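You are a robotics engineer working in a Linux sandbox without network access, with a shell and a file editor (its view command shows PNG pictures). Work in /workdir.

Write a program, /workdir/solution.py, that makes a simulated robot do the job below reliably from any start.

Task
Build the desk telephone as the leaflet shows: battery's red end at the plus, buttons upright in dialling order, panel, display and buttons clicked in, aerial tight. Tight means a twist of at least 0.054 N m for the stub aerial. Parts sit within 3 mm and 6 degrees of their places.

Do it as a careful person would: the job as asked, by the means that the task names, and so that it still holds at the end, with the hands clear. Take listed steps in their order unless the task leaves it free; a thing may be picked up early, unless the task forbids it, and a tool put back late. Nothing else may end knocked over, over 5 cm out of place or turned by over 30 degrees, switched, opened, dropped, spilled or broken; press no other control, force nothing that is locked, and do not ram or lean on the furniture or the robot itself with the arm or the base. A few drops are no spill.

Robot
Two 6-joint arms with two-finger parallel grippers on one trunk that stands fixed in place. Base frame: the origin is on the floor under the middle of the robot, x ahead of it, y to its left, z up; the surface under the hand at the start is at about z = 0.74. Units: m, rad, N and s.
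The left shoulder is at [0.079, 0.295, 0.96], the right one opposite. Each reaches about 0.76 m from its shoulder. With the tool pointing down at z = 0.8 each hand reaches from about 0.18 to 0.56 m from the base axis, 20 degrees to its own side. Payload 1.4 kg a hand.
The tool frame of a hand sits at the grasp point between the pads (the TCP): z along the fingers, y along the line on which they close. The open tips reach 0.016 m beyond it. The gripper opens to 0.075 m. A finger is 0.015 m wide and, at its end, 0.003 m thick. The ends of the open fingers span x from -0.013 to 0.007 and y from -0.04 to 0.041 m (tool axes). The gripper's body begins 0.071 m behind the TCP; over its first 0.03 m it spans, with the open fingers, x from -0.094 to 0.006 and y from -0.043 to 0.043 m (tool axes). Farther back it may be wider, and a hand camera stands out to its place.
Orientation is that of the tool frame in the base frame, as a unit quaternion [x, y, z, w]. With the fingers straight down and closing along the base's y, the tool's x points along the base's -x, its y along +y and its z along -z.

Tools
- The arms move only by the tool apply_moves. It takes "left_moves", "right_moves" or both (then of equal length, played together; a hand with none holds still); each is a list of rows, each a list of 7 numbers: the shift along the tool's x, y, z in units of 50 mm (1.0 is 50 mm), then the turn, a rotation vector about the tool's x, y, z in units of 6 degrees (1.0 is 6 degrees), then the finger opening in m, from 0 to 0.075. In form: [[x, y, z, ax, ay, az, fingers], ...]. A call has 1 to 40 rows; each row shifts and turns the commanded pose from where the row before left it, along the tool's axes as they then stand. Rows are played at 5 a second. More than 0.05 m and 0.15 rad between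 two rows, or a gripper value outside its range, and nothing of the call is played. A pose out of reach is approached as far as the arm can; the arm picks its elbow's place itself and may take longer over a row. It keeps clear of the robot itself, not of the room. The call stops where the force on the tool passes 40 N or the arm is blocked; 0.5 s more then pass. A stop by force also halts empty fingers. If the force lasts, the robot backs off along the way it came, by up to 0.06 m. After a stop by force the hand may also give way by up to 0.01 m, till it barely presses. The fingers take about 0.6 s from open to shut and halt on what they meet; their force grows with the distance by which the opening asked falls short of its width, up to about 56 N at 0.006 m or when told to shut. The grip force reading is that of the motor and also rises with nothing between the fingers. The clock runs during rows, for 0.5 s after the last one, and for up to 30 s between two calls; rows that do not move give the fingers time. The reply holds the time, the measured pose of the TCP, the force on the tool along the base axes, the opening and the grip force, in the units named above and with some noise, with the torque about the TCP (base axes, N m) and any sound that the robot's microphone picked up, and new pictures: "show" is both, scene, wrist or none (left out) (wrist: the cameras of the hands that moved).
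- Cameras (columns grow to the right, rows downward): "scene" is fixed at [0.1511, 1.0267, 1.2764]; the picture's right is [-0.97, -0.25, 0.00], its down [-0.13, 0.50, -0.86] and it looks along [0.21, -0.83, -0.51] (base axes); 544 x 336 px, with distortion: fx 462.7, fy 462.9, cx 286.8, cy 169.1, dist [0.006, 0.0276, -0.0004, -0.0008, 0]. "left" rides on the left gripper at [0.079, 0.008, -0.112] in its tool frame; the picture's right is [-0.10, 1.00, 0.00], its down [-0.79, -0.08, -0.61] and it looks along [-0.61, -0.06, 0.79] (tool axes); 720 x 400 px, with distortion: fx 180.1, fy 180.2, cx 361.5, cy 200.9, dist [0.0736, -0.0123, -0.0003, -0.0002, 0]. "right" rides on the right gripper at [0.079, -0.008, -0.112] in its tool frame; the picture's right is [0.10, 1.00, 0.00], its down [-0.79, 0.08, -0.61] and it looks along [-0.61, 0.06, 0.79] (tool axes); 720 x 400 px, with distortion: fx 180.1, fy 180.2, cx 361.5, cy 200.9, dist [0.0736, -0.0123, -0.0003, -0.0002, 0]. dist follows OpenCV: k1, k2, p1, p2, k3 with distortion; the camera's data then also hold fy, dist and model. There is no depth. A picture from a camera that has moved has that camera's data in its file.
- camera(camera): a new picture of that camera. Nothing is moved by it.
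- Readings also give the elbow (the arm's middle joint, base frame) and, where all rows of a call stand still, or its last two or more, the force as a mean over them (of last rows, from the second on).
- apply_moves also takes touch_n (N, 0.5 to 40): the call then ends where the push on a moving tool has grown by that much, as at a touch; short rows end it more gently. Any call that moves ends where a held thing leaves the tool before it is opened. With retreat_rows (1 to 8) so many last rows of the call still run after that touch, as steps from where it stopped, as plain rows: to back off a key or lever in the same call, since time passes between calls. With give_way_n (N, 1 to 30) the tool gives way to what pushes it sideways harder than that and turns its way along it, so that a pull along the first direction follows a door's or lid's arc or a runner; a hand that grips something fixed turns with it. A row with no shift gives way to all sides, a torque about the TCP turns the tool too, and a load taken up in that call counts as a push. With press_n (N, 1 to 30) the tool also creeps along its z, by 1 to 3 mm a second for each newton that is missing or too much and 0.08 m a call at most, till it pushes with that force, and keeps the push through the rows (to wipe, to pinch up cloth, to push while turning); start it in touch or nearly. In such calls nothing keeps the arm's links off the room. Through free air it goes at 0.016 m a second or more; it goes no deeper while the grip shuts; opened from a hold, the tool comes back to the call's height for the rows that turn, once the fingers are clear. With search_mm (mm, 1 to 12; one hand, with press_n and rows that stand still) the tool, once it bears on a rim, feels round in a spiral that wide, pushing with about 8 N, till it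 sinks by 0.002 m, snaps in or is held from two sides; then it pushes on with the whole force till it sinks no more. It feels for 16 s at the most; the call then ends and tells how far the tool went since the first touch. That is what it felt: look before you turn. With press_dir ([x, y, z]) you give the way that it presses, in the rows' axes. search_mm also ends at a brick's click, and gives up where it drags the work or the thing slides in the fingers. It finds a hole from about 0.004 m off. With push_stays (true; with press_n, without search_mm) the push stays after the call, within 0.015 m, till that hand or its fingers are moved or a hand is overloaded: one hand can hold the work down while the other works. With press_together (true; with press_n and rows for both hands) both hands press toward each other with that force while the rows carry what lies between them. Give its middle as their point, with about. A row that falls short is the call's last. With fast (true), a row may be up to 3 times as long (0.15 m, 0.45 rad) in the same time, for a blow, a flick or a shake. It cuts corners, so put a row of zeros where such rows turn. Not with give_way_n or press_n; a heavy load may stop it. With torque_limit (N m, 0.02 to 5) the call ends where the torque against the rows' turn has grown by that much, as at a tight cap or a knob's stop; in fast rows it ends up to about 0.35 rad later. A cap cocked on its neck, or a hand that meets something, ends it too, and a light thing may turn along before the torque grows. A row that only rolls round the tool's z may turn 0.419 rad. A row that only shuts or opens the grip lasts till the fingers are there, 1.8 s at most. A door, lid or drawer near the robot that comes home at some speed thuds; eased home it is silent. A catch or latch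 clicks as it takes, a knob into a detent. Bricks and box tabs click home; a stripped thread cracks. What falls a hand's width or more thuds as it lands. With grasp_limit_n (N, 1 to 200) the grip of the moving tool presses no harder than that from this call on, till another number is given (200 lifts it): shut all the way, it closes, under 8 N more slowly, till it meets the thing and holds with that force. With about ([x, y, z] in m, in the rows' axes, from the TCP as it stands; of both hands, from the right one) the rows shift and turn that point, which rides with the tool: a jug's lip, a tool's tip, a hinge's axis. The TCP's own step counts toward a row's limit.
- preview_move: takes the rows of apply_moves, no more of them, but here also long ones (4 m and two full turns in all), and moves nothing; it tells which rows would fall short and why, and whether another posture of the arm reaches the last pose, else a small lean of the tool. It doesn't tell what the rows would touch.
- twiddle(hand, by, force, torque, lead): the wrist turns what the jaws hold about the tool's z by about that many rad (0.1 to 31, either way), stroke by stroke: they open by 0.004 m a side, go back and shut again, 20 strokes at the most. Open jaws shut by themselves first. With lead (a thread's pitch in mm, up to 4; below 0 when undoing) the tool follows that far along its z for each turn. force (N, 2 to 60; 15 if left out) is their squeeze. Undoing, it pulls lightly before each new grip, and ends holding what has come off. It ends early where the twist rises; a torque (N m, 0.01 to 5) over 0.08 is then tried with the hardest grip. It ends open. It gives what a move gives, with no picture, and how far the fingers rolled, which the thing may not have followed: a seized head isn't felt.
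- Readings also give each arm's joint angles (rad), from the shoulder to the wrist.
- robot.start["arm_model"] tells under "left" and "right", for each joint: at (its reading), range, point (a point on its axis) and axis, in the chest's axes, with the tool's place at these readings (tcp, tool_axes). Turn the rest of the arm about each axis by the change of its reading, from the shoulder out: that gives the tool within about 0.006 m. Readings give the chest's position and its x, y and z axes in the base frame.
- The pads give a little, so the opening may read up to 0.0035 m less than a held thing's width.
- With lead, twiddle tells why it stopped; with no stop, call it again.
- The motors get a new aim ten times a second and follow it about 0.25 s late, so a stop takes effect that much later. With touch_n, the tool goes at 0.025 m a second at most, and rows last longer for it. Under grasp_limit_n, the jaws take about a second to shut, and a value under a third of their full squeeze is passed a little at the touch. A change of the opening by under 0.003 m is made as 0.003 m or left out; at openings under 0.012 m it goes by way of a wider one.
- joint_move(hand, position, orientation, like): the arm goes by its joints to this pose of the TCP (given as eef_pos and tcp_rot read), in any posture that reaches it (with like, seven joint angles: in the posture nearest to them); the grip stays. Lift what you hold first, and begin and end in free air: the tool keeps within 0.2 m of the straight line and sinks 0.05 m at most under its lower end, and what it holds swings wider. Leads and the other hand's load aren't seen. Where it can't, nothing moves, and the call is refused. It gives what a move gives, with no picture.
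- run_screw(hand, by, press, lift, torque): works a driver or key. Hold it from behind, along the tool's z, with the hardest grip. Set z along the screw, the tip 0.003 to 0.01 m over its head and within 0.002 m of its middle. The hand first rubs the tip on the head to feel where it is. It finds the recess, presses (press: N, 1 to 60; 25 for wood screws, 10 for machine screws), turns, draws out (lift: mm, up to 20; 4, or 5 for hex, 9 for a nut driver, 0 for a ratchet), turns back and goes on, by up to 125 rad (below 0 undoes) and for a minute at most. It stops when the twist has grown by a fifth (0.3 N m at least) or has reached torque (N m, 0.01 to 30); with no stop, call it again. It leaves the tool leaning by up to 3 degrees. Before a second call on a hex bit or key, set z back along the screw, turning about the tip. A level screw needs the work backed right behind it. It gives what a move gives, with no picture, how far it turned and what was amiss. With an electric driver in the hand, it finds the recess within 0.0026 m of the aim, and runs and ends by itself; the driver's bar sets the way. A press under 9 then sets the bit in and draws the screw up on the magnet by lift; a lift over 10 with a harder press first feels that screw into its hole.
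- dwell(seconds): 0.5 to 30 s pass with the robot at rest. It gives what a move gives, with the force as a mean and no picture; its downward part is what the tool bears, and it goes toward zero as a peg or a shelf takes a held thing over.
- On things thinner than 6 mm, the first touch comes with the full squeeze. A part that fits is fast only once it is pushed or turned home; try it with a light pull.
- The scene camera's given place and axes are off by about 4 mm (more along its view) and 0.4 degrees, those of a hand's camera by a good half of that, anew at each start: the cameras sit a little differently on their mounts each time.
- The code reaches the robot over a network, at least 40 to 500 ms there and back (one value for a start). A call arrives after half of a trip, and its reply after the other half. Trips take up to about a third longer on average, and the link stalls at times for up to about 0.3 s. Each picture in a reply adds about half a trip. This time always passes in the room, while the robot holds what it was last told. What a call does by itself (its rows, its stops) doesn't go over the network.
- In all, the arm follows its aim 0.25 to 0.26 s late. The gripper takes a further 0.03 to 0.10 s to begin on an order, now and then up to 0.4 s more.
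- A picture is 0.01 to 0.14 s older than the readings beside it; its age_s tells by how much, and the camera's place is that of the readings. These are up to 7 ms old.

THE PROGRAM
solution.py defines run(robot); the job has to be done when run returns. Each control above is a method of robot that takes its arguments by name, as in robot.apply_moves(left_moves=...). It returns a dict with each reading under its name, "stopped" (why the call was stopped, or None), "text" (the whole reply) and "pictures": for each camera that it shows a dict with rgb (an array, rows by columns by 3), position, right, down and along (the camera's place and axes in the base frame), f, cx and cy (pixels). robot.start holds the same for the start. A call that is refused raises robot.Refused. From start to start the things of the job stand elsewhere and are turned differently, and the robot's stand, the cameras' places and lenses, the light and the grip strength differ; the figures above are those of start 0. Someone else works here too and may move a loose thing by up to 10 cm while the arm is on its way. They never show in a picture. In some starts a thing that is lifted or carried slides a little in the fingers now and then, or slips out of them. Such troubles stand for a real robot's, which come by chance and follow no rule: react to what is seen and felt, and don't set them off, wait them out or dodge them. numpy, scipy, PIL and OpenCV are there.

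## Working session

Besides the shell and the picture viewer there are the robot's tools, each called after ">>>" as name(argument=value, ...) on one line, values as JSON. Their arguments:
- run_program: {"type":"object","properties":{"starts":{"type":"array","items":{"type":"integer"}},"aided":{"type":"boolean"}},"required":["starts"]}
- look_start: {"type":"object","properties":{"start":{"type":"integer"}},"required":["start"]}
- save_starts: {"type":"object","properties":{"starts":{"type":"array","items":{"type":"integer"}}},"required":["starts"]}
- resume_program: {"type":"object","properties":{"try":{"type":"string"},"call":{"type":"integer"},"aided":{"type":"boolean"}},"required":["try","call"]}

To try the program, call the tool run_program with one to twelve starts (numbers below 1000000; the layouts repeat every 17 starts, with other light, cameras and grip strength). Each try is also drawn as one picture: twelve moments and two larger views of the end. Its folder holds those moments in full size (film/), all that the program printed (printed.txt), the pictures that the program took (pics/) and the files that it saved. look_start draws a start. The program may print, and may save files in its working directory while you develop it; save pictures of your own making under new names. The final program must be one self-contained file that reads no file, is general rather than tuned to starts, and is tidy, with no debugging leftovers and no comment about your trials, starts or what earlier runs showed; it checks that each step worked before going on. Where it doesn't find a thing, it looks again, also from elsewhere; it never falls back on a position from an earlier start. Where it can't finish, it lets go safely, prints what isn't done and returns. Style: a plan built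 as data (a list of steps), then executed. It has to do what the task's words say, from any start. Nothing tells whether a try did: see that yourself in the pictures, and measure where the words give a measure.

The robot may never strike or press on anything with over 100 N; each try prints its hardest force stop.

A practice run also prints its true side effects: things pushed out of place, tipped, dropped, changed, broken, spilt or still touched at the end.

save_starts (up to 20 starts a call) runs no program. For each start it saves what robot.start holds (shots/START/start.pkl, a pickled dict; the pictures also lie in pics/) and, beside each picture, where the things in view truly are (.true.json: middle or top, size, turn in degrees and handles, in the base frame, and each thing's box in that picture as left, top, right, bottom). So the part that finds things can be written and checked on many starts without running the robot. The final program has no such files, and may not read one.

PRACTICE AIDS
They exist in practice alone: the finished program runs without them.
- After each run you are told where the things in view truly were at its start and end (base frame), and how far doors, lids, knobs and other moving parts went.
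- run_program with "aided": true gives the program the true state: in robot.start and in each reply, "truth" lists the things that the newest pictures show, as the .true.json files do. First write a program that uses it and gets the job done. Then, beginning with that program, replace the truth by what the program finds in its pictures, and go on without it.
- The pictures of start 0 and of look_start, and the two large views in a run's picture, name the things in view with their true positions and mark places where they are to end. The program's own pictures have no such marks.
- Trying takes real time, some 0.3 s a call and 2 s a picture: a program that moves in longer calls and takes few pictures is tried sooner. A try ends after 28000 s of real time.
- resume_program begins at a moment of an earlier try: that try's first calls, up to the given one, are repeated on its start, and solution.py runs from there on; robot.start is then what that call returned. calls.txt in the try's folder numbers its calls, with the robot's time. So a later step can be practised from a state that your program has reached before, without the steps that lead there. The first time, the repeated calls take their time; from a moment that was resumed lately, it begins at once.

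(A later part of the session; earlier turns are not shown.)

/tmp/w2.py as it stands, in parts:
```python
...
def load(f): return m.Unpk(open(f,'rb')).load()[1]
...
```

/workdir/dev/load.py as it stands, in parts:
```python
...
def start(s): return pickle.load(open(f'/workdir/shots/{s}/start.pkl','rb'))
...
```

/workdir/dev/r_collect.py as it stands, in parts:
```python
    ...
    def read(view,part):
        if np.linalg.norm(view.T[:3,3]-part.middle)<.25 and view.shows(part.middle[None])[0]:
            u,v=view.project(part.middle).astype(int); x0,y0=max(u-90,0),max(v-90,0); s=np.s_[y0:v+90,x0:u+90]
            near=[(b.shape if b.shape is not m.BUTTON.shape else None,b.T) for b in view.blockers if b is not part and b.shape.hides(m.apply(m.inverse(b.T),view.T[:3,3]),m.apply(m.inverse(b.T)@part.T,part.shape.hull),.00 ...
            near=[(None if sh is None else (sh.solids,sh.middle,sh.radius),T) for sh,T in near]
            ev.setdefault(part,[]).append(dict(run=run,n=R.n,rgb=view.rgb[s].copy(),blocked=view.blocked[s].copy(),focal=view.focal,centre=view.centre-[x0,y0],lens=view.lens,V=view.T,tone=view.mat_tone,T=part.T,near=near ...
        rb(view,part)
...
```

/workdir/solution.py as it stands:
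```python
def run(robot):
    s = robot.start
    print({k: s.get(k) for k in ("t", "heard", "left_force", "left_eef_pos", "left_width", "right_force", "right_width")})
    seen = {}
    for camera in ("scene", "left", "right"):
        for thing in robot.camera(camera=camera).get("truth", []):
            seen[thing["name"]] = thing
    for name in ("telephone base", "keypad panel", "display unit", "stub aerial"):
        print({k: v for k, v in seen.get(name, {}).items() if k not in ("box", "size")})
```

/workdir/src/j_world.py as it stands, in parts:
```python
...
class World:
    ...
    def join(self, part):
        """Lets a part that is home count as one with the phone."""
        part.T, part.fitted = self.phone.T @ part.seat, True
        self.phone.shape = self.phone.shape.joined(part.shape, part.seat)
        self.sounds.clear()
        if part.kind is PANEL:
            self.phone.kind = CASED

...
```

>>> resume_program(try="059_start181", call=731, aided=true)

```text
start 181: the program ran to its end; ended at 1355 s after 3 calls; force stops 0; side effects: dp aerial is still touched; picture: runs/070_start181/film.png
truly, at the start (base frame, m): telephone base middle [0.415, 0.03, 0.758], turned -90.0 degrees; phone cell pack middle [0.382, 0.407, 0.752], turned -17.0 degrees; round loudspeaker middle [0.275, 0.406, 0.753], turned -179.0 degrees; main circuit board middle [0.548, -0.175, 0.759], turned -90.0 degrees; cordless handset middle [0.509, 0.404, 0.764], turned 8.0 degrees; keypad panel middle [0.373, 0.236, 0.758], turned -93.0 degrees; display unit middle [0.519, -0.308, 0.755], turned -144.0 degrees; number one button middle [0.308, -0.286, 0.754], turned -94.0 degrees; number two button middle [0.432, -0.178, 0.753], turned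 -5.0 degrees; number three button middle [0.29, -0.184, 0.753], turned 8.0 degrees; number four button middle [0.412, -0.286, 0.754], turned -89.0 degrees; number five button middle [0.36, -0.182, 0.754], turned -97.0 degrees; number six button middle [0.49, -0.157, 0.753], turned -173.0 degrees; call button middle [0.354, -0.105, 0.753], turned -111.0 degrees; number seven button middle [0.396, -0.213, 0.753], turned 159.0 degrees; number eight button middle [0.262, -0.103, 0.753], turned 153.0 degrees
truly, at the end (base frame, m): telephone base middle [0.384, 0.028, 0.758], turned -120.0 degrees; cordless handset middle [0.509, 0.404, 0.764], turned 8.0 degrees; keypad panel middle [0.37, 0.003, 0.778], turned -120.0 degrees; display unit middle [0.429, -0.015, 0.789], turned -120.0 degrees; number one button middle [0.407, 0.04, 0.782], turned -121.0 degrees; number two button middle [0.391, 0.012, 0.781], turned -120.0 degrees; number three button middle [0.375, -0.016, 0.782], turned -120.0 degrees; number four button middle [0.384, 0.053, 0.781], turned -121.0 degrees; number five button middle [0.368, 0.025, 0.781], turned -120.0 degrees; number six button middle [0.35, -0.001, 0.783], turned -120.0 degrees; call button middle [0.359, -0.043, 0.781], turned -121.0 degrees; number seven button middle [0.36, 0.067, 0.781], turned -120.0 degrees; number eight button middle [0.344, 0.039, 0.781], turned -121.0 degrees; number nine button middle [0.328, 0.011, 0.781], turned -121.0 degrees; star button middle [0.337, 0.08, 0.781], turned -120.0 degrees; number zero button middle [0.321, 0.053, 0.781], turned -120.0 degrees
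{'t': 1354.3, 'heard': None, 'left_force': [-0.2, -0.8, -0.4], 'left_eef_pos': [0.2325, 0.4422, 1.0025], 'left_width': 0.0, 'right_force': [-4.7, -2.8, -1.1], 'right_width': 0.012}
{'name': 'telephone base', 'centre': [0.384, 0.028, 0.758], 'yaw': -120.0, 'tilt': 0, 'foot_top_z': [0.746, 0.77]}
{'name': 'keypad panel', 'centre': [0.37, 0.003, 0.778], 'yaw': -120.0, 'tilt': 0, 'foot_top_z': [0.766, 0.79]}
{'name': 'display unit', 'centre': [0.429, -0.015, 0.789], 'yaw': -120.0, 'tilt': 0, 'foot_top_z': [0.78, 0.798]}
{}
```

>>> resume_program(try="059_start181", call=732, aided=true)

```text
start 181: the program ran to its end; ended at 1363 s after 3 calls; force stops 0; side effects: dp aerial is still touched; picture: runs/071_start181/film.png
truly, at the start (base frame, m): telephone base middle [0.415, 0.03, 0.758], turned -90.0 degrees; phone cell pack middle [0.382, 0.407, 0.752], turned -17.0 degrees; round loudspeaker middle [0.275, 0.406, 0.753], turned -179.0 degrees; main circuit board middle [0.548, -0.175, 0.759], turned -90.0 degrees; cordless handset middle [0.509, 0.404, 0.764], turned 8.0 degrees; keypad panel middle [0.373, 0.236, 0.758], turned -93.0 degrees; display unit middle [0.519, -0.308, 0.755], turned -144.0 degrees; number one button middle [0.308, -0.286, 0.754], turned -94.0 degrees; number two button middle [0.432, -0.178, 0.753], turned -5.0 degrees; number three button middle [0.29, -0.184, 0.753], turned 8.0 degrees; number four button middle [0.412, -0.286, 0.754], turned -89.0 degrees; number five button middle [0.36, -0.182, 0.754], turned -97.0 degrees; number six button middle [0.49, -0.157, 0.753], turned -173.0 degrees; call button middle [0.354, -0.105, 0.753], turned -111.0 degrees; number seven button middle [0.396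, -0.213, 0.753], turned 159.0 degrees; number eight button middle [0.262, -0.103, 0.753], turned 153.0 degrees
truly, at the end (base frame, m): telephone base middle [0.384, 0.028, 0.758], turned -120.0 degrees; cordless handset middle [0.509, 0.404, 0.764], turned 8.0 degrees; keypad panel middle [0.37, 0.003, 0.778], turned -120.0 degrees; display unit middle [0.429, -0.015, 0.789], turned -120.0 degrees; number one button middle [0.407, 0.04, 0.782], turned -121.0 degrees; number two button middle [0.391, 0.012, 0.781], turned -120.0 degrees; number three button middle [0.375, -0.016, 0.782], turned -120.0 degrees; number four button middle [0.384, 0.053, 0.781], turned -121.0 degrees; number five button middle [0.368, 0.025, 0.781], turned -120.0 degrees; number six button middle [0.35, -0.002, 0.783], turned -120.0 degrees; call button middle [0.359, -0.044, 0.781], turned -121.0 degrees; number seven button middle [0.36, 0.067, 0.781], turned -120.0 degrees; number eight button middle [0.344, 0.039, 0.781], turned -121.0 degrees; number nine button middle [0.328, 0.011, 0.781], turned -121.0 degrees; star button middle [0.337, 0.08, 0.781], turned -120.0 degrees; number zero button middle [0.321, 0.053, 0.781], turned -120.0 degrees
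{'t': 1362.8, 'heard': None, 'left_force': [-0.2, -0.8, -0.4], 'left_eef_pos': [0.2325, 0.4422, 1.0025], 'left_width': 0.0, 'right_force': [4.8, 2.5, 4.4], 'right_width': 0.012}
{'name': 'telephone base', 'centre': [0.384, 0.028, 0.758], 'yaw': -120.0, 'tilt': 0, 'foot_top_z': [0.746, 0.77]}
{'name': 'keypad panel', 'centre': [0.37, 0.003, 0.778], 'yaw': -120.0, 'tilt': 0, 'foot_top_z': [0.766, 0.79]}
{'name': 'display unit', 'centre': [0.429, -0.015, 0.789], 'yaw': -120.0, 'tilt': 0, 'foot_top_z': [0.78, 0.798]}
{}
```

>>> resume_program(try="059_start181", call=766, aided=true)

```text
start 181: the program ran to its end; ended at 1474 s after 3 calls; force stops 0; side effects: dp aerial is still touched; picture: runs/072_start181/film.png
truly, at the start (base frame, m): telephone base middle [0.415, 0.03, 0.758], turned -90.0 degrees; phone cell pack middle [0.382, 0.407, 0.752], turned -17.0 degrees; round loudspeaker middle [0.275, 0.406, 0.753], turned -179.0 degrees; main circuit board middle [0.548, -0.175, 0.759], turned -90.0 degrees; cordless handset middle [0.509, 0.404, 0.764], turned 8.0 degrees; keypad panel middle [0.373, 0.236, 0.758], turned -93.0 degrees; display unit middle [0.519, -0.308, 0.755], turned -144.0 degrees; number one button middle [0.308, -0.286, 0.754], turned -94.0 degrees; number two button middle [0.432, -0.178, 0.753], turned -5.0 degrees; number three button middle [0.29, -0.184, 0.753], turned 8.0 degrees; number four button middle [0.412, -0.286, 0.754], turned -89.0 degrees; number five button middle [0.36, -0.182, 0.754], turned -97.0 degrees; number six button middle [0.49, -0.157, 0.753], turned -173.0 degrees; call button middle [0.354, -0.105, 0.753], turned -111.0 degrees; number seven button middle [0.396, -0.213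, 0.753], turned 159.0 degrees; number eight button middle [0.262, -0.103, 0.753], turned 153.0 degrees
truly, at the end (base frame, m): telephone base middle [0.385, 0.027, 0.758], turned -120.0 degrees; cordless handset middle [0.509, 0.404, 0.764], turned 8.0 degrees; keypad panel middle [0.371, 0.001, 0.778], turned -119.0 degrees; display unit middle [0.43, -0.016, 0.789], turned -120.0 degrees; number one button middle [0.408, 0.038, 0.782], turned -120.0 degrees; number two button middle [0.392, 0.01, 0.781], turned -120.0 degrees; number three button middle [0.376, -0.018, 0.782], turned -120.0 degrees; number four button middle [0.384, 0.051, 0.781], turned -120.0 degrees; number five button middle [0.368, 0.023, 0.781], turned -120.0 degrees; number six button middle [0.351, -0.004, 0.783], turned -120.0 degrees; call button middle [0.36, -0.046, 0.781], turned -120.0 degrees; number seven button middle [0.361, 0.065, 0.781], turned -119.0 degrees; number eight button middle [0.345, 0.037, 0.781], turned -120.0 degrees; number nine button middle [0.329, 0.009, 0.781], turned -120.0 degrees; star button middle [0.337, 0.078, 0.781], turned -120.0 degrees; number zero button middle [0.321, 0.05, 0.781], turned -119.0 degrees
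{'t': 1473.1, 'heard': None, 'left_force': [-0.2, -0.8, -0.4], 'left_eef_pos': [0.2325, 0.4419, 1.0025], 'left_width': 0.0, 'right_force': [4.7, 2.7, 3.8], 'right_width': 0.012}
{'name': 'telephone base', 'centre': [0.385, 0.027, 0.758], 'yaw': -120.0, 'tilt': 0, 'foot_top_z': [0.746, 0.77]}
{'name': 'keypad panel', 'centre': [0.371, 0.001, 0.778], 'yaw': -119.0, 'tilt': 0, 'foot_top_z': [0.766, 0.79]}
{'name': 'display unit', 'centre': [0.43, -0.016, 0.789], 'yaw': -120.0, 'tilt': 0, 'foot_top_z': [0.78, 0.798]}
{}
```

>>> resume_program(try="059_start181", call=788, aided=true)

```text
start 181: the program ran to its end; ended at 1528 s after 3 calls; force stops 0; side effects: dp aerial is still touched; picture: runs/073_start181/film.png
truly, at the start (base frame, m): telephone base middle [0.415, 0.03, 0.758], turned -90.0 degrees; phone cell pack middle [0.382, 0.407, 0.752], turned -17.0 degrees; round loudspeaker middle [0.275, 0.406, 0.753], turned -179.0 degrees; main circuit board middle [0.548, -0.175, 0.759], turned -90.0 degrees; cordless handset middle [0.509, 0.404, 0.764], turned 8.0 degrees; keypad panel middle [0.373, 0.236, 0.758], turned -93.0 degrees; display unit middle [0.519, -0.308, 0.755], turned -144.0 degrees; number one button middle [0.308, -0.286, 0.754], turned -94.0 degrees; number two button middle [0.432, -0.178, 0.753], turned -5.0 degrees; number three button middle [0.29, -0.184, 0.753], turned 8.0 degrees; number four button middle [0.412, -0.286, 0.754], turned -89.0 degrees; number five button middle [0.36, -0.182, 0.754], turned -97.0 degrees; number six button middle [0.49, -0.157, 0.753], turned -173.0 degrees; call button middle [0.354, -0.105, 0.753], turned -111.0 degrees; number seven button middle [0.396, -0.213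, 0.753], turned 159.0 degrees; number eight button middle [0.262, -0.103, 0.753], turned 153.0 degrees
truly, at the end (base frame, m): telephone base middle [0.386, 0.025, 0.758], turned -119.0 degrees; cordless handset middle [0.509, 0.404, 0.764], turned 8.0 degrees; keypad panel middle [0.372, 0.0, 0.78], turned -119.0 degrees; display unit middle [0.431, -0.017, 0.79], turned -119.0 degrees; number one button middle [0.409, 0.037, 0.785], turned -119.0 degrees; number two button middle [0.393, 0.009, 0.783], turned -119.0 degrees; number three button middle [0.378, -0.019, 0.784], turned -119.0 degrees; number four button middle [0.385, 0.05, 0.784], turned -119.0 degrees; number five button middle [0.369, 0.022, 0.784], turned -119.0 degrees; number six button middle [0.352, -0.005, 0.785], turned -119.0 degrees; call button middle [0.362, -0.047, 0.782], turned -119.0 degrees; number seven button middle [0.361, 0.063, 0.784], turned -119.0 degrees; number eight button middle [0.346, 0.035, 0.784], turned -120.0 degrees; number nine button middle [0.33, 0.007, 0.783], turned -119.0 degrees; star button middle [0.337, 0.076, 0.785], turned -119.0 degrees; number zero button middle [0.322, 0.048, 0.784], turned -119.0 degrees
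{'t': 1527.2, 'heard': 'pop', 'left_force': [-0.2, -0.8, -0.4], 'left_eef_pos': [0.2325, 0.4418, 1.0025], 'left_width': 0.0, 'right_force': [3.3, 1.1, 11.8], 'right_width': 0.012}
{'name': 'telephone base', 'centre': [0.386, 0.025, 0.758], 'yaw': -119.0, 'tilt': 0, 'foot_top_z': [0.746, 0.77]}
{'name': 'keypad panel', 'centre': [0.372, 0.0, 0.78], 'yaw': -119.0, 'tilt': 1, 'foot_top_z': [0.765, 0.794]}
{'name': 'display unit', 'centre': [0.431, -0.017, 0.79], 'yaw': -119.0, 'tilt': 1, 'foot_top_z': [0.78, 0.8]}
{}
```

```bash
cd /workdir; cp old/final_27c80f.py solution.py; ls runs/054_start* -d | head -3; ls runs/054_start*/ | head -12; grep -l "pop" runs/*/notes.txt runs/*/printed.txt 2>/dev/null; cat dev/harness.py
```

```text
runs/054_start153
runs/054_start154
runs/054_start155
runs/054_start153/:
calls.txt
film
film.png
notes.txt
pics
printed.txt
rec.pkl
solution.py
states.pkl

runs/054_start154/:
runs/019_start54/notes.txt
runs/019_start57/notes.txt
runs/032_start108/notes.txt
runs/034_start116/notes.txt
runs/034_start117/notes.txt
runs/035_start122/notes.txt
runs/035_start128/notes.txt
runs/038_start132/notes.txt
runs/038_start135/notes.txt
runs/039_start142/notes.txt
runs/040_start144/notes.txt
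runs/043_start28/notes.txt
runs/046_start29/notes.txt
runs/056_start20/notes.txt
runs/056_start25/notes.txt
runs/073_start181/printed.txt
import pickle, time, traceback, io, zlib, base64, resource
class Rec:
    "logs every call without its pixels"
    now = None
    def __init__(s, robot): s.r, s.start, s.Refused, s.log, s.n = robot, robot.start, robot.Refused, [], 0; Rec.now = s
    def __getattr__(s, name):
        def call(**kw):
            r = getattr(s.r, name)(**kw); s.n += 1
            s.log.append((name, kw, {**r, 'pictures': {k: {a: b for a, b in p.items() if a != 'rgb'} for k, p in r.get('pictures', {}).items()}}))
            return r
        return call
np.set_printoptions(precision=2, suppress=True, linewidth=170)
NOTES = []
def note(*a): NOTES.append(' '.join(map(str, ('#%d' % Rec.now.n, *a))))
def mmdeg(d): return (np.asarray(d)/np.repeat([MM,DEG],3)).round(1)
def extra(r):
    return ' | '.join(l for l in r['text'].split('\n') if not re.match(r'(t:|left|right|chest|truth|picture)',l))[:400]
class Pk(pickle.Pickler):
    def persistent_id(s, o):
        if o is Rec.now: return ('robot',)
        for k, v in globals().items() if isinstance(o, (Kind, Shape, type)) else ():
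            if v is o and (not isinstance(o, type) or o.__module__ == __name__): return ('g', k)
            if isinstance(v, Kind) and v.shape is o: return ('s', k)
        if isinstance(o, dict) and 'rgb' in o: return ('none',)
class Unpk(pickle.Unpickler):
    def persistent_load(s, p):
        return Rec.now if p[0] == 'robot' else globals()[p[1]] if p[0] == 'g' else globals()[p[1]].shape if p[0] == 's' else None
STATES = {}
_carry_out = carry_out
def carry_out(world, step):
    if step is not PLAN[0]:
        try:
            f = io.BytesIO(); Pk(f).dump((step.title, world)); STATES.setdefault(Rec.now.n, (step.title, zlib.compress(f.getvalue())))
        except Exception as e: note('no state', repr(e))
    note('STEP', step.title)
    return _carry_out(world, step)
def resumed(robot):
    title, world = Unpk(io.BytesIO(zlib.decompress(base64.b85decode(STATE)))).load()
    for name, fresh in all_parts().items():
        for k, v in vars(fresh).items():
            if k in ('seat', 'depth', 'spot') or not hasattr(world.parts[name], k): setattr(world.parts[name], k, v)
    for arm in world.arms.values(): arm.mat_tone = getattr(arm, 'mat_tone', np.log([90, 120, 155]))
    if not hasattr(world, 'random'): world.random = np.random.default_rng(0)
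    globals().get('prepare', lambda world: None)(world)
    steps = PLAN[[s.title for s in PLAN].index(title):]
    for step in steps[:globals().get('STEPS', 99)]:
        if not carry_out(world, step):
            carry_out(world, PLAN[-1]); print('Not done:', step.title); return
    print('resumed to the end')
def run(robot):
    R = Rec(robot); t = time.process_time()
    try: (resumed if 'STATE' in globals() else main)(R)
    except Exception: note(traceback.format_exc()); print(traceback.format_exc()[-300:])
    finally:
        print('calls', R.n, 'cpu %.0f' % (time.process_time()-t), 'MB', resource.getrusage(0).ru_maxrss // 1024)
        pickle.dump((robot.start, R.log), open('rec.pkl', 'wb')); open('notes.txt', 'w').write('\n'.join(NOTES) + '\n')
        pickle.dump(STATES, open('states.pkl', 'wb'))
```

```bash
cd /workdir; grep -n "sounds" src/*.py | cut -c1-190; sed -n 985,1013p solution.py; sed -n 893,984p solution.py
```

```text
src/h_arm.py:35:    def __init__(self, robot, side, sounds):
src/h_arm.py:37:        self.robot, self.side, self.sounds = robot, side, sounds
src/h_arm.py:49:        self.sounds += re.findall("[a-z]+", reply.get("heard") or "")
src/h_arm.py:190:        while not self.sounds.clicked and self.push < force - 1 and depth < 0.035:
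src/h_arm.py:205:            if self.sounds.clicked or is_in(offset()):
src/j_world.py:32:        self.robot, self.sounds = robot, Sounds()
src/j_world.py:33:        self.arms = {side: Arm(robot, side, self.sounds) for side in ("left", "right")}
src/j_world.py:86:        self.sounds.clear()
src/n_skills.py:57:    world.sounds.clear()
src/n_skills.py:204:        if world.sounds.clicked:
src/n_skills.py:210:        if world.sounds.clicked or is_in(off, 0.0005 + 0.0007 * attempt):
src/n_skills.py:228:        note('   done', part.name, '%.2f' % support, mmdeg(gap(part.T, phone.T @ part.seat)), '%.1f' % (off / MM), world.sounds)  #D
src/n_skills.py:229:        if world.sounds.clicked or support > BORNE_OUT and off < 0.0027:
src/n_skills.py:257:        if world.sounds.clicked:
src/n_skills.py:306:    note('   stroke', '%.2f' % turned, '%.1f' % (world.parts['aerial'].screwed + turned), arm.width, t0, arm.reply[arm.side + '_wrist_torque'][2], arm.reply[arm.side + '_
src/n_skills.py:350:        if arm.held and world.sounds.clicked:
src/o_plan.py:51:    if not world.sounds.clicked:
src/o_plan.py:54:    if part.push and not world.sounds.clicked:
        """Lets the part count as a landmark that lies `within` so many mm of where it is believed."""
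        A = lever(pose(self.middle), self.T)
        self.leeway = A @ spread(within, within * MM / max(self.shape.radius, 0.03) / DEG) @ A.T


def all_parts():
    parts = [Part("base", BASE), Part("speaker", SPEAKER, seat(58, -42, 5), 4),
             Part("battery", BATTERY, seat(2, -42, 5), 4), Part("board", BOARD, seat(29, 44, 9), 7),
             Part("panel", PANEL, seat(29, 0, 19.8), 4.4, seat(-2, 0.5, 14), 24),
             Part("display", DISPLAY, seat(15, 60, 33.8), 10, seat(0, 0, 18), 24),
             Part("aerial", AERIAL, seat(79, 74, 35.3), 5.5), Part("handset", HANDSET, seat(-66, 0, 16), 8)]
    parts += [Part("button " + key, BUTTON, seat(29 + x, y, 26.8), 7, seat(0, 0, 17), 13)
              for key, (x, y) in KEYS.items()]
    return {part.name: part for part in parts}


# ---------------------------------------------------------------- moving an arm

RESTS = {"left": flat_pose(0.24, 0.45, 1.0, 30) @ spin("y", 180), "right": shift(0.25, -0.31, 1.0) @ spin("y", 180)}
SWAYS = [(3, 0), (-3, 0), (0, 3), (0, -3), (4, -3), (4, 3), (-4, 3), (-4, -3)]  # mm along the tool's x and y


class Trouble(Exception):
    """A step did not go as it should."""


class Halted(Trouble):
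    """A move was stopped on its way."""

                if shape.distance(apply(tool, hand_points(75)[1])).min() > 0.008
                and (not width or shape.distance(apply(tool, hand_points(round(width / MM))[0])).min() > 0)]
        self.tools, self.widths, self.costs = map(np.array, zip(*ways))
        self.twins = np.array([spin("z", degrees) for degrees in twins])
        self.paint = [((middle + grid(*[(-0.5, 0, 0.5)] * 3) * size) * MM, tint) for middle, size, tint in paint]
        tips = self.tools @ shift(z=TIP)
        between = np.linalg.inv(tips)[:, None] @ tips
        tilts = np.degrees(np.arccos(np.clip(between[..., 2, 2], -1, 1)))
        tilts[(between[..., 1, 1] < 0.999) | (abs(between[..., :3, 3]).max(-1) > 0.002) | (tilts > slack + 1)] = np.inf
        self.neighbours, self.tilts = np.argsort(tilts)[:, :5], np.sort(tilts)[:, :5]


LEANS, ALL_ROUND, UPRIGHT = range(-30, 41, 10), range(-180, 180, 10), np.eye(4)
MAT = mat_shape()
BASE = Kind(base_shape(), grips((-64.4, 0, 12), "x", 61.3, LEANS, 0.3) + grips((93.4, 0, 10), "x", 3.3, LEANS, 0.2)
            + grips((0, 88.4, 10), "y", 3.3, LEANS) + grips((0, -88.4, 11), "y", 3.3, LEANS),
            [((0, 0, 15), (160, 150, 0), PALE)], [(UPRIGHT, 24)])
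PANEL = Kind(panel_shape(), grips((-8, 60, 16.5), "y", 40, LEANS, floor=15)
             + grips((28.2, 60, 16.5), "x", 3.6, LEANS, 0.5, floor=15),
             [((0, 0, 14), (110, 160, 0), DARK)], [(UPRIGHT, 14)])
BATTERY = Kind(battery_shape(), grips((0, 0, 6.5), "y", 32, LEANS) + grips((0, 0, 6.5), "x", 46, LEANS, 0.1),
               [((-7, 0, 12), (26, 25, 0), GREEN), ((16, 0, 12), (8, 24, 0), RED)], [(UPRIGHT, 12)], slack=10)
SPEAKER = Kind(speaker_shape(), grips((0, 0, 7), "y", 22, LEANS, floor=5),
               [((0, 0, 14), (10, 10, 0), OTHER), ((0, 0, 4), (22, 22, 0), OTHER)], [(UPRIGHT, 3)],
               range(0, 360, 15), slack=10)
BOARD = Kind(board_shape(), grips((0, 0, 5.3), "y", 28, LEANS, floor=3.8)
             + grips((0, 0, 5), "x", 34, LEANS, 0.05, floor=3)
             + [way for side in (-1, 1) for way in grips((side * 10, 0, 5.3), "y", 28, (30, 40), 0.25, floor=3.8)
                + grips((0, side * 7, 5), "x", 34, (30, 40), 0.25, floor=3)],
             [((side * 35, 0, 1.6), (20, 44, 0), GREEN) for side in (-1, 1)], [(shift(z=0.008), 9), (UPRIGHT, 3)],
             slack=10)
DISPLAY = Kind(display_shape(), grips((0, 0, 12.5), "y", 32, LEANS, floor=11.7),
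               [((0, 4, 18), (60, 12, 0), PALE)] + [((side * 28, -11, 18), (14, 4, 0), DARK) for side in (-1, 1)],
               [(UPRIGHT, 17)], slack=10)
BUTTON = Kind(button_shape(), grips((0, 0, 8.5), "x", 20, ALL_ROUND, 0.0, 1.5)
              + grips((0, 0, 8.5), "y", 14, ALL_ROUND, 0.05, 1.5) + grips((0, 0, 8.5), "z", 17, ALL_ROUND, 0.1, 1.5),
              [((0, 0, 8.5), (16, 10, 13), BRIGHT)], [(UPRIGHT, 17), (spin("x", 90), 14), (spin("y", 90), 20)],
              slack=20)
AERIAL = Kind(aerial_shape(), grips((0, 0, 35), "x", 13.6, [0]) + grips((0, 0, 38), "x", 13.6, [-55, -45, 45, 55])
              + grips((0, 0, 32), "x", 13.8, [-125, -110, -90, -70, 70, 90, 110, 125], 0.0, -3.0),
              [((0, 0, 34), (6, 6, 58), DARK)], [(spin("x", 92.5), 9), (UPRIGHT, 9)], range(0, 360, 15))
HANDSET = Kind(handset_shape(), [way for y, width in ((0, 38), (-20, 38), (20, 38), (-50, 44.2), (50, 44.2))
                                 for way in grips((0, y, 14), "x", width, LEANS, abs(y) / 60, floor=13)],
               [((0, 0, 36), (24, 140, 0), PALE)], [(UPRIGHT, 29)], (0, 180))
CASED = Kind(BASE.shape.joined(PANEL.shape, seat(29, 0, 19.8)), grips((-91.8, 59, 18), "x", 6.3, [0]),
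             [((-64, 0, 24), (50, 160, 0), PALE), ((29, 0, 34), (120, 160, 0), DARK)], [(UPRIGHT, 29)])
SPOT = Kind(spot_shape(), grips((0, 0, 0), "y", 0, LEANS, floor=0), twins=range(0, 180, 15))
ON_BACK, ON_EDGE = spin("y", 180), spin("x", 90)
CUP_GRIPS = (0, 13, (-140, -130, 130, 140)), (-8, 7, (-70, 70)), (8, 7, (-70, 70))
OVERTURNED = {
    BATTERY: Kind(BATTERY.shape, grips((0, 0, 6), "y", 32, ALL_ROUND) + grips((0, 0, 6), "z", 12, ALL_ROUND),
                  [((0, 0, 3), (38, 25, 4), VIVID)], [(ON_BACK, 12), (ON_EDGE, 30)], stages=(-90, 0, 90)),
    SPEAKER: Kind(SPEAKER.shape,
                  grips((0, 0, 12), "y", 22, (-90, -80, 80, 90)) + grips((0, 0, 8), "y", 36, (-150, 150)),
                  [((0, 0, 7), (14, 14, 10), OTHER)], [(ON_BACK, 13), (spin("x", 124), 13)], range(0, 360, 15),
                  stages=(-124, -42, 42, 124)),
    DISPLAY: Kind(DISPLAY.shape, grips((0, 0, 9), "y", 32, ALL_ROUND) + grips((0, 0, 9), "z", 18, ALL_ROUND),
                  [((0, 0, 9), (70, 24, 12), OTHER)], [(ON_BACK, 17), (ON_EDGE, 30)], stages=(-90, 0, 90)),
    HANDSET: Kind(HANDSET.shape, [way for y in (-59, 59) for x, z, pitches in CUP_GRIPS
                                  for way in grips((x, y, z), "y", 44.2, pitches)],
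                  [((0, 0, 27), (24, 140, 10), PALE)], [(ON_BACK, 25), (spin("y", 90), 36)], (0, 180),
                  stages=(-85, -35, 35, 85))}


class Part(Body):
    """A part with its `seat` in the base's frame, which it enters `depth` (mm) before it is home.

    One that clicks in has a `spot` to press on and needs about that `push` (N). A loose one is `perched` on other
    things, or else lies `raised` so far over the mat; one that has `fallen` may be anywhere. `misses` counts the
    pictures in a row that have not borne it out, `fumbles` the times that the fingers have failed to take it, and
    `screwed` how far (rad) it is screwed on. While it lies overturned, its `kind` is the one that says how to right it.
    """

    def __init__(self, name, kind, place=None, depth=0, spot=None, push=0):
        super().__init__(kind.shape, None)
        self.name, self.kind, self.seat, self.depth, self.spot, self.push = name, kind, place, depth * MM, spot, push
        self.fitted, self.perched, self.raised, self.leeway = False, False, 0.0, None
        self.misses, self.fumbles, self.screwed, self.last_seen, self.fallen = 0, 0, 0.0, None, False
        self.forget_sign()

    def forget_sign(self):
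        """Drops the `evidence` for what is written on a button and which way round, and the `margins` that it gives."""
        self.evidence, self.margins = np.zeros((len(KEYS), 4)), (0, 0)

    def lose(self, near):
        """Forgets where the part is and how it lies, but for a point that it should be near."""
        self.T, self.last_seen, self.misses = None, near, 0
        self.fallen |= self.perched or bool(self.kind.stages)
        self.kind = next((kind for kind, overturned in OVERTURNED.items() if overturned is self.kind), self.kind)
        self.forget_sign()

    def trust(self, within):
```

```bash
cd /workdir; for f in $(grep -l "pop" runs/*/notes.txt); do echo "== $f"; n=$(grep -n -m1 "pop" $f | cut -d: -f1); head -$n $f | grep STEP | tail -1; sed -n "$((n-2)),$((n+1))p" $f | cut -c1-210; done
```

```text
== runs/019_start54/notes.txt
#413       press 8.0 [0.85, 1.94, 11.58] [417.   96.5 795.3] heard: snap
#417       seen mat 0.43 [-1.  1.] cam [ 1.   0.1 -1.5 -0.1  0.1 -0.2] base:73 8:68 [-0.   0.   0.1]
#417    done button 3 seated 0.76 free 0.96 [ 0.7  0.3  0.2 -0.4 -0.8  0.8] snappop
#417 hop button 4 2.85 15 [24. 12.]
== runs/019_start57/notes.txt
#293       press 20.5 [-1.46, -1.59, 20.61] [378.3  98.1 793. ] heard: snap
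#297       seen mat 0.78 [0. 0.] cam [ 0.6 -0.  -1.4  0.1 -0.  -0.1] base:62 [-0.1 -0.   0. ]
#297    done button 1 seated 0.67 free 0.74 [-0.1 -0.2  0.9  0.1  0.5  1. ] snappop
#297 hop button 2 0.19 None [96. 96.]
== runs/032_start108/notes.txt
#303       press 8.0 [0.18, -0.14, 6.27] [373.2  68.9 795.9] heard: snap
#307       seen mat 0.35 [0. 0.] cam [ 0.7 -0.6 -1.  -0.2  0.1 -0.2] base:68 2:96 5:90 6:70 *:77 [-0.   0.1  0. ]
#307    done button 2 0.96 [ 0.8 -0.2  0.5 -0.9 -3.2 -0.7] ['snap', 'pop']
#310       seen mat 0.80 [1. 0.] cam [-0.5 -0.1  0.9 -0.  -0.1 -0. ] base:55 2:87 [ 0.2 -0.1  0. ]
== runs/034_start116/notes.txt
#591 STEP fit button #
#626       press 4.0 [-1.35, 0.91, 12.95] [318.3  -4.7 794.1] heard: snap
#630       seen mat 0.73 [ 0. -1.] cam [-0.3  0.5 -0.4 -0.2 -0.1  0.1] base:75 #:96 [-0.  -0.1  0. ]
#630    done button # 0.96 [-0.2  0.2  0.5  1.4  2.2  1. ] ['snap', 'pop', 'snap']
#630 STEP stand the aerial on its stud
== runs/034_start117/notes.txt
#182 STEP fit the display
#222       press 9.9 [-0.55, 0.01, 17.92] [501.5 100.9 803.4] heard: snap
#226       seen mat 0.40 [0. 0.] cam [-0.3  0.2 -1.1  0.2  0.1  0.1] base:77 disp:91 4:83 6:89 9:67 0:94 #:75 [-0. -0. -0.]
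#226    done display 0.91 [-0.1 -0.2  0.7 -0.2  0.5 -0.2] ['snap', 'pop']
#228       seen mat 0.88 [0. 1.] cam [-1.  -1.1 -0.9  0.2  0.1 -0.3] base:77 disp:90 *:90 0:86 #:81 [ 0.2 -0.1  0. ]
== runs/035_start122/notes.txt
#316 STEP fit button 2
#375       press 9.1 [-2.75, -0.45, 19.57] [456.2  99.5 793.6] heard: snap
#379       seen mat 0.63 [-1.  0.] cam [ 0.5  0.1 -1.   0.1  0.2  0.1] base:51 2:94 8:61 [ 0.1  0.  -0. ]
#379    done button 2 0.92 [-0.5 -0.5  1.5 -5.4  2.4 -0. ] 1.8 ['snap', 'pop', 'snap']
#379 STEP fit button 3
== runs/035_start128/notes.txt
#560 STEP fit button *
#595       press 4.0 [-3.28, 1.7, 12.6] [449.3 107.4 794.2] heard: snap
#599       seen mat 0.83 [ 0. -1.] cam [-0.4 -0.2 -1.6 -0.  -0.  -0.1] base:68 hand:78 *:96 [-0.1  0.2 -0. ]
#599    done button * 0.91 [-1.   0.1  1.2  0.6  4.3  0.6] 1.5 ['snap', 'pop']
#602       seen mat 0.48 [0. 0.] cam [-0.2 -0.9  0.7  0.1  0.2 -0. ] base:59 hand:77 *:85 [0.1 0.  0. ]
== runs/038_start132/notes.txt
#306 STEP fit button 3
#336       press 8.0 [-1.51, -2.54, 15.42] [367.8  92.8 793.5] heard: snap
#341       seen mat 0.86 [0. 1.] cam [ 0.7 -0.6 -0.8 -0.1  0.  -0. ] base:76 3:95 [ 0.   0.1 -0. ]
#341    done button 3 0.95 [0.2 0.1 0.8 0.9 0.7 0.2] 0.9 ['snap', 'pop']
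#344       seen mat 0.88 [ 0. -1.] cam [0.4 1.  0.4 0.  0.2 0.2] base:67 3:95 [ 0.1 -0.3 -0. ]
== runs/038_start135/notes.txt
#609 STEP fit button 9
#651       press 8.0 [1.05, 0.25, 18.01] [442.8  53.3 792.9] heard: snap
#656       seen mat 0.48 [0. 1.] cam [ 0.6 -1.  -1.   0.   0.1 -0.1] base:70 hand:75 9:95 [ 0. -0. -0.]
#656    done button 9 0.95 [-0.4  0.4  1.   0.1 -0.4  1. ] 1.2 ['snap', 'pop']
#659       seen mat 0.64 [0. 1.] cam [-0.5  0.2  0.7  0.1  0.  -0.2] base:74 9:91 [ 0.2 -0.   0. ]
== runs/039_start142/notes.txt
#186 STEP fit button call
#224       press 3.3 [-1.23, -0.5, 7.1] [289.7  88.7 795. ] heard: snap
#229       seen mat 0.81 [0. 0.] cam [ 0.7  0.3 -0.2  0.   0.  -0.1] base:68 call:79 [ 0.2 -0.1 -0. ]
#229    done button call 0.79 [-0.1 -0.2 -0.6 -1.3  0.8 -0.8] 0.6 ['snap', 'pop', 'snap']
#229 STEP fit button 1
== runs/040_start144/notes.txt
#298 STEP fit button 3
#339       press 4.9 [-3.35, -1.08, 14.51] [407.3 -44.9 793.9] heard: snap
#344       seen mat 0.84 [0. 1.] cam [ 0.5 -0.6 -0.7  0.  -0.  -0.1] base:72 3:93 [-0.1  0.1  0.1]
#344    done button 3 0.93 [ 0.2  1.   0.7  2.5  0.2 -0.3] 1.0 ['snap', 'pop']
#346       seen mat 0.56 [0. 0.] cam [-0.2  0.3  0.2  0.  -0.1  0.2] base:69 3:90 8:80 *:81 [ 0.1  0.2 -0.1]
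== runs/043_start28/notes.txt
#307 STEP fit button 3
#344       press 5.1 [-0.46, -1.81, 7.97] [367.8  -5.  795. ] heard: snap
#349       seen mat 0.53 [ 0. -1.] cam [ 0.2  0.1 -0.8  0.1  0.1  0.1] base:61 3:95 5:70 8:62 *:68 [0.1 0.2 0. ]
#349    done button 3 0.94 [ 0.4 -0.1  0.9 -1.7 -2.8  0.1] 1.1 ['snap', 'pop', 'snap']
#349 STEP fit button 4
== runs/046_start29/notes.txt
#919 STEP fit button 9
#1013       press 5.2 [-0.29, 1.51, 7.24] [521.  118.7 795.8] heard: snap
#1018       seen mat 0.89 [0. 0.] cam [ 0.5 -0.1 -0.7 -0.2  0.2 -0. ] base:68 9:91 [ 0.2  0.1 -0.1]
#1018    done button 9 0.91 [ 0.5 -0.7  0.9  0.8 -0.9 -0. ] 1.3 ['snap', 'pop', 'snap']
#1018 STEP fit button *
== runs/056_start20/notes.txt
#1264 STEP fit button *
#1316       press 3.4 [0.86, -1.72, 13.21] [490.1 187.2 794.1] heard: snap
#1321       seen mat 0.80 [0. 1.] cam [ 0.  -0.6 -0.5  0.1  0.2  0.1] base:62 *:94 [ 0.2 -0.   0. ]
#1321    done button * 0.94 [ 0.  -0.2  1.2 -4.4  1.   0. ] 1.5 ['snap', 'pop', 'snap']
#1321 STEP fit button 0
== runs/056_start25/notes.txt
#384 STEP fit button 4
#452       press 4.6 [1.92, 2.11, 12.48] [467.8 -13.8 795.2] heard: snap
#456       seen mat 0.69 [-1.  2.] cam [ 0.2 -0.6 -1.  -0.2  0.  -0.1] base:61 4:90 [0.  0.1 0.1]
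#456    done button 4 0.89 [-0.1  0.6  1.2  3.6  2.2  1.8] 1.4 ['snap', 'pop']
#458       seen mat 0.74 [0. 0.] cam [-0.3  0.1 -0.6  0.1  0.   0.2] base:59 4:84 [ 0.2 -0.3  0. ]
```

```bash
cd /workdir; cat > /tmp/pops.py <<'E'
import pickle,glob,re,collections
n=0;tot=0
for f in sorted(glob.glob('runs/*/rec.pkl')):
    try: start,log=pickle.load(open(f,'rb'))
    except Exception as e: continue
    notes=open(f.replace('rec.pkl','notes.txt')).read().split('\n')
    steps=[(int(l.split()[0][1:]),l.split('STEP ')[1]) for l in notes if ' STEP ' in l]
    if any('screw' in s for _,s in steps): tot+=1
    for k,(name,kw,r) in enumerate(log):
        h=r.get('heard') or ''
        if h and not set(re.findall('[a-z]+',h))<= {'snap','thud'} :
            side='left' if 'left_moves' in kw else 'right'
            st=[s for c,s in steps if c<=k]
            print(f.split('/')[1],k+1,st[-1] if st else '',repr(h),side,r[side+'_force'],r[side+'_wrist_torque'],r[side+'_width'],len(kw.get(side+'_moves',[])))
print(tot)
E
python /tmp/pops.py | tail -70
```

```text
Traceback (most recent call last):
  File "/tmp/pops.py", line 6, in <module>
    notes=open(f.replace('rec.pkl','notes.txt')).read().split('\n')
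          ~~~~^^^^^^^^^^^^^^^^^^^^^^^^^^^^^^^^^^
FileNotFoundError: [Errno 2] No such file or directory: 'runs/010_start0/notes.txt'
```

```bash
cd /workdir; sed -i 's/^    notes=open(\(.*\)).read().split(.\\n.)$/    import os\n    if not os.path.exists(f.replace("rec.pkl","notes.txt")): continue\n&/' /tmp/pops.py; python /tmp/pops.py | cut -c1-170 | tail -70
```

```text
019_start54 414  'pop' right [-2.4, -1.5, 2.1] [0.05, 0.01, 0.06] 0.013 2
019_start57 294  'pop' right [-3.8, -5.3, 0.4] [0.03, 0.0, -0.04] 0.0128 2
020_start51 114  'pop' left [1.0, 0.5, -1.6] [0.03, -0.05, 0.0] 0.0309 1
032_start108 306  'pop' right [0.4, 0.5, -1.0] [0.01, -0.03, -0.01] 0.0269 1
032_start108 393  'pop' right [-3.9, -5.8, 3.7] [-0.03, -0.1, 0.01] 0.019 3
034_start116 627 fit button # 'pop' right [-3.3, -2.6, 4.4] [0.03, -0.01, 0.01] 0.0189 3
034_start117 224 fit the display 'pop' left [-0.1, -0.6, -0.1] [-0.02, 0.0, -0.03] 0.0549 3
035_start122 376 fit button 2 'pop' left [-0.5, -0.7, 8.0] [-0.11, 0.04, 0.04] 0.019 3
035_start128 596 fit button * 'pop' right [-4.6, -5.5, 3.5] [0.0, 0.03, 0.02] 0.013 3
038_start132 337 fit button 3 'pop' right [-4.4, -5.2, 4.7] [0.01, -0.03, 0.0] 0.0129 3
038_start135 652 fit button 9 'pop' right [3.1, 3.1, 9.9] [-0.08, 0.05, 0.04] 0.0131 3
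039_start142 225 fit button call 'pop' left [-1.1, -1.1, 5.7] [-0.03, 0.11, -0.02] 0.019 3
039_start142 648 fit button # 'pop' right [0.4, 1.3, 0.3] [0.05, -0.02, -0.01] 0.0211 3
040_start144 340 fit button 3 'pop' right [-2.8, -0.3, 6.8] [0.09, -0.01, 0.0] 0.019 3
043_start28 345 fit button 3 'pop' right [2.4, 0.3, 6.9] [-0.15, -0.07, -0.02] 0.019 3
046_start29 1016 fit button 9 'pop' left [1.1, 0.1, -0.8] [0.0, -0.04, 0.0] 0.0209 1
046_start29 1198 fit button 0 'pop' left [0.6, -0.4, -1.2] [0.01, -0.02, -0.02] 0.0209 1
046_start29 1238 fit button # 'pop' left [2.8, -0.7, 0.5] [-0.01, -0.02, -0.02] 0.0209 1
056_start20 1317 fit button * 'pop' left [2.8, -1.2, 7.3] [-0.11, 0.0, -0.01] 0.019 3
056_start25 453 fit button 4 'pop' right [2.9, 3.3, 8.7] [-0.03, 0.01, 0.0] 0.0189 3
59
```

```bash
cd /workdir; cat > /tmp/probe_load.py <<'E'
import numpy as np
def run(robot):
    s = robot.start
    print({k: s.get(k) for k in ("heard", "right_force", "right_wrist_torque", "right_eef_pos", "right_tcp_rot", "right_width", "right_grip_force")})
    def state():
        seen = {t["name"]: t for t in robot.camera(camera="scene").get("truth", [])}
        return [(seen[n]["centre"], seen[n]["foot_top_z"]) for n in ("telephone base", "keypad panel") if n in seen]
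    def go(row, n, label):
        for k in range(n):
            r = robot.apply_moves(right_moves=[[*row, 0.0]] + [[0]*7]*2)
            if r.get("heard") or k == n - 1:
                print(label, k + 1, r.get("heard"), r["right_force"], r["right_wrist_torque"], state())
            if r.get("heard"): return True
        robot.apply_moves(right_moves=[[*(-np.array(row)).tolist(), 0.0]] * n + [[0]*7]*2)
    for label, row, n in TESTS:
        if go(row, n, label): break
E
(cat /tmp/probe_load.py; cat <<'E'
TESTS = [("down", [0,0,0.02,0,0,0], 6), ("up", [0,0,-0.02,0,0,0], 8), ("x+", [0.02,0,0,0,0,0], 5), ("x-", [-0.02,0,0,0,0,0], 8), ("y+", [0,0.02,0,0,0,0], 5), ("y-", [0,-0.02,0,0,0,0], 8),
 ("ax+", [0,0,0,1/6,0,0], 5), ("ax-", [0,0,0,-1/6,0,0], 5), ("ay+", [0,0,0,0,1/6,0], 5), ("ay-", [0,0,0,0,-1/6,0], 5)]
E
) > solution.py
```

```text
(no output)
```

>>> resume_program(try="059_start181", call=787, aided=true)

```text
start 181: the program ran to its end; ended at 1614 s after 80 calls; force stops 0; side effects: dp aerial is still touched; picture: runs/074_start181/film.png
truly, at the start (base frame, m): telephone base middle [0.415, 0.03, 0.758], turned -90.0 degrees; phone cell pack middle [0.382, 0.407, 0.752], turned -17.0 degrees; round loudspeaker middle [0.275, 0.406, 0.753], turned -179.0 degrees; main circuit board middle [0.548, -0.175, 0.759], turned -90.0 degrees; cordless handset middle [0.509, 0.404, 0.764], turned 8.0 degrees; keypad panel middle [0.373, 0.236, 0.758], turned -93.0 degrees; display unit middle [0.519, -0.308, 0.755], turned -144.0 degrees; number one button middle [0.308, -0.286, 0.754], turned -94.0 degrees; number two button middle [0.432, -0.178, 0.753], turned -5.0 degrees; number three button middle [0.29, -0.184, 0.753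], turned 8.0 degrees; number four button middle [0.412, -0.286, 0.754], turned -89.0 degrees; number five button middle [0.36, -0.182, 0.754], turned -97.0 degrees; number six button middle [0.49, -0.157, 0.753], turned -173.0 degrees; call button middle [0.354, -0.105, 0.753], turned -111.0 degrees; number seven button middle [0.396, -0.213, 0.753], turned 159.0 degrees; number eight button middle [0.262, -0.103, 0.753], turned 153.0 degrees
truly, at the end (base frame, m): telephone base middle [0.386, 0.025, 0.758], turned -119.0 degrees; cordless handset middle [0.509, 0.404, 0.764], turned 8.0 degrees; keypad panel middle [0.372, -0.001, 0.778], turned -119.0 degrees; display unit middle [0.431, -0.017, 0.789], turned -119.0 degrees; number one button middle [0.409, 0.036, 0.782], turned -119.0 degrees; number two button middle [0.393, 0.008, 0.781], turned -119.0 degrees; number three button middle [0.378, -0.02, 0.782], turned -119.0 degrees; number four button middle [0.385, 0.049, 0.781], turned -119.0 degrees; number five button middle [0.369, 0.021, 0.781], turned -119.0 degrees; number six button middle [0.352, -0.006, 0.783], turned -119.0 degrees; call button middle [0.362, -0.048, 0.781], turned -119.0 degrees; number seven button middle [0.361, 0.062, 0.781], turned -118.0 degrees; number eight button middle [0.346, 0.034, 0.781], turned -119.0 degrees; number nine button middle [0.33, 0.006, 0.781], turned -119.0 degrees; star button middle [0.337, 0.075, 0.781], turned -119.0 degrees; number zero button middle [0.322, 0.047, 0.781], turned -119.0 degrees
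{'heard': None, 'right_force': [-0.3, 0.0, 0.7], 'right_wrist_torque': [0.03, 0.02, 0.03], 'right_eef_pos': [0.415, -0.0782, 0.8342], 'right_tcp_rot': [-0.435, 0.9, 0.021, 0.003], 'right_width': 0.012, 'right_grip_force': 58.2}
down 6 None [2.2, 1.5, 12.1] [0.08, 0.1, 0.02] [([0.386, 0.025, 0.758], [0.746, 0.77]), ([0.372, 0.0, 0.778], [0.766, 0.79])]
up 8 None [-0.5, 0.6, -3.4] [-0.09, -0.04, -0.02] [([0.386, 0.025, 0.758], [0.746, 0.771]), ([0.372, 0.0, 0.778], [0.766, 0.79])]
x+ 5 None [4.4, 4.7, 4.6] [-0.11, 0.15, 0.02] [([0.386, 0.025, 0.758], [0.746, 0.77]), ([0.372, 0.0, 0.778], [0.766, 0.79])]
x- 8 None [-6.0, -5.8, 0.4] [0.15, -0.21, 0.04] [([0.386, 0.025, 0.758], [0.746, 0.77]), ([0.372, 0.0, 0.778], [0.766, 0.79])]
y+ 5 None [2.0, 0.1, 2.0] [0.2, 0.24, -0.01] [([0.386, 0.025, 0.758], [0.746, 0.77]), ([0.372, 0.0, 0.778], [0.766, 0.79])]
y- 8 None [-6.2, 0.2, 1.6] [-0.28, -0.15, 0.01] [([0.386, 0.025, 0.759], [0.746, 0.771]), ([0.372, 0.0, 0.778], [0.765, 0.791])]
ax+ 5 None [7.0, 0.1, 5.8] [0.65, 0.86, 0.01] [([0.386, 0.025, 0.758], [0.746, 0.77]), ([0.372, 0.0, 0.778], [0.766, 0.79])]
ax- 5 None [-5.2, -0.6, 1.1] [-0.45, -0.28, -0.01] [([0.387, 0.025, 0.761], [0.746, 0.776]), ([0.373, -0.001, 0.78], [0.765, 0.796])]
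ay+ 5 None [-5.1, -2.2, 0.2] [0.16, -0.2, 0.06] [([0.386, 0.025, 0.758], [0.746, 0.77]), ([0.372, -0.001, 0.778], [0.766, 0.79])]
ay- 5 None [5.1, 2.7, 5.1] [-0.03, 0.25, -0.01] [([0.386, 0.025, 0.758], [0.746, 0.77]), ([0.372, -0.001, 0.778], [0.766, 0.79])]
```

```bash
cd /workdir; cat > solution.py <<'E'
def run(robot):
    print("\n".join(l for l in robot.start["text"].split("\n") if not l.startswith(("left", "chest"))))
    robot.camera(camera="right"); robot.camera(camera="scene")
E
python - <<'E'
import json,glob
for n in (828,830,832,838,840,842,844,849,854,856,858):
    d=json.load(open(f'/workdir/runs/059_start181/pics/{n}_right.json')); print(n,d['position'],d['along'])
E
```

```text
828 [0.3708, -0.1496, 0.9441] [0.3244, 0.5424, -0.775]
830 [0.3664, -0.15, 0.9399] [0.3187, 0.5403, -0.7787]
832 [0.3688, -0.1538, 0.9398] [0.3214, 0.5415, -0.7769]
838 [0.3662, -0.1511, 0.9409] [0.315, 0.5391, -0.7811]
840 [0.3724, -0.1522, 0.9416] [0.3185, 0.5453, -0.7754]
842 [0.3683, -0.1567, 0.9393] [0.3035, 0.5392, -0.7856]
844 [0.3723, -0.1503, 0.9438] [0.319, 0.5479, -0.7732]
849 [0.3693, -0.153, 0.9395] [0.317, 0.5427, -0.7778]
854 [0.3671, -0.1534, 0.9402] [0.314, 0.5397, -0.7811]
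856 [0.3701, -0.1521, 0.9432] [0.3212, 0.5429, -0.7758]
858 [0.3695, -0.1529, 0.9423] [0.3187, 0.5393, -0.7795]
```

>>> resume_program(try="059_start181", call=788, aided=true)

```text
start 181: the program ran to its end; ended at 1527 s after 2 calls; force stops 0; side effects: dp aerial is still touched; picture: runs/075_start181/film.png
truly, at the start (base frame, m): telephone base middle [0.415, 0.03, 0.758], turned -90.0 degrees; phone cell pack middle [0.382, 0.407, 0.752], turned -17.0 degrees; round loudspeaker middle [0.275, 0.406, 0.753], turned -179.0 degrees; main circuit board middle [0.548, -0.175, 0.759], turned -90.0 degrees; cordless handset middle [0.509, 0.404, 0.764], turned 8.0 degrees; keypad panel middle [0.373, 0.236, 0.758], turned -93.0 degrees; display unit middle [0.519, -0.308, 0.755], turned -144.0 degrees; number one button middle [0.308, -0.286, 0.754], turned -94.0 degrees; number two button middle [0.432, -0.178, 0.753], turned -5.0 degrees; number three button middle [0.29, -0.184, 0.753], turned 8.0 degrees; number four button middle [0.412, -0.286, 0.754], turned -89.0 degrees; number five button middle [0.36, -0.182, 0.754], turned -97.0 degrees; number six button middle [0.49, -0.157, 0.753], turned -173.0 degrees; call button middle [0.354, -0.105, 0.753], turned -111.0 degrees; number seven button middle [0.396, -0.213, 0.753], turned 159.0 degrees; number eight button middle [0.262, -0.103, 0.753], turned 153.0 degrees
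truly, at the end (base frame, m): telephone base middle [0.386, 0.025, 0.758], turned -119.0 degrees; cordless handset middle [0.509, 0.404, 0.764], turned 8.0 degrees; keypad panel middle [0.372, 0.0, 0.78], turned -119.0 degrees; display unit middle [0.431, -0.017, 0.79], turned -119.0 degrees; number one button middle [0.409, 0.037, 0.785], turned -119.0 degrees; number two button middle [0.393, 0.009, 0.783], turned -119.0 degrees; number three button middle [0.378, -0.019, 0.784], turned -119.0 degrees; number four button middle [0.385, 0.05, 0.784], turned -119.0 degrees; number five button middle [0.369, 0.022, 0.784], turned -119.0 degrees; number six button middle [0.352, -0.005, 0.785], turned -119.0 degrees; call button middle [0.362, -0.047, 0.782], turned -119.0 degrees; number seven button middle [0.361, 0.063, 0.784], turned -119.0 degrees; number eight button middle [0.346, 0.035, 0.784], turned -120.0 degrees; number nine button middle [0.33, 0.007, 0.783], turned -119.0 degrees; star button middle [0.337, 0.076, 0.785], turned -119.0 degrees; number zero button middle [0.322, 0.048, 0.784], turned -119.0 degrees
t: 1527.2
right_eef_pos: [0.4134, -0.082, 0.8348]
right_tcp_rot: [0.368, 0.93, 0.021, -0.009]
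right_force: [3.3, 1.1, 11.8]
right_wrist_torque: [-0.37, -0.03, 0.0]
right_width: 0.012
right_grip_force: 58.1
right_joint angles: [0.438, 0.693, 0.0, 1.48, 0.949, 1.529, 1.19]
right_elbow: [0.231, -0.22, 1.1629]
right joints allow a turn about the tool's z of: [0.698, -3.316]
heard: pop
```

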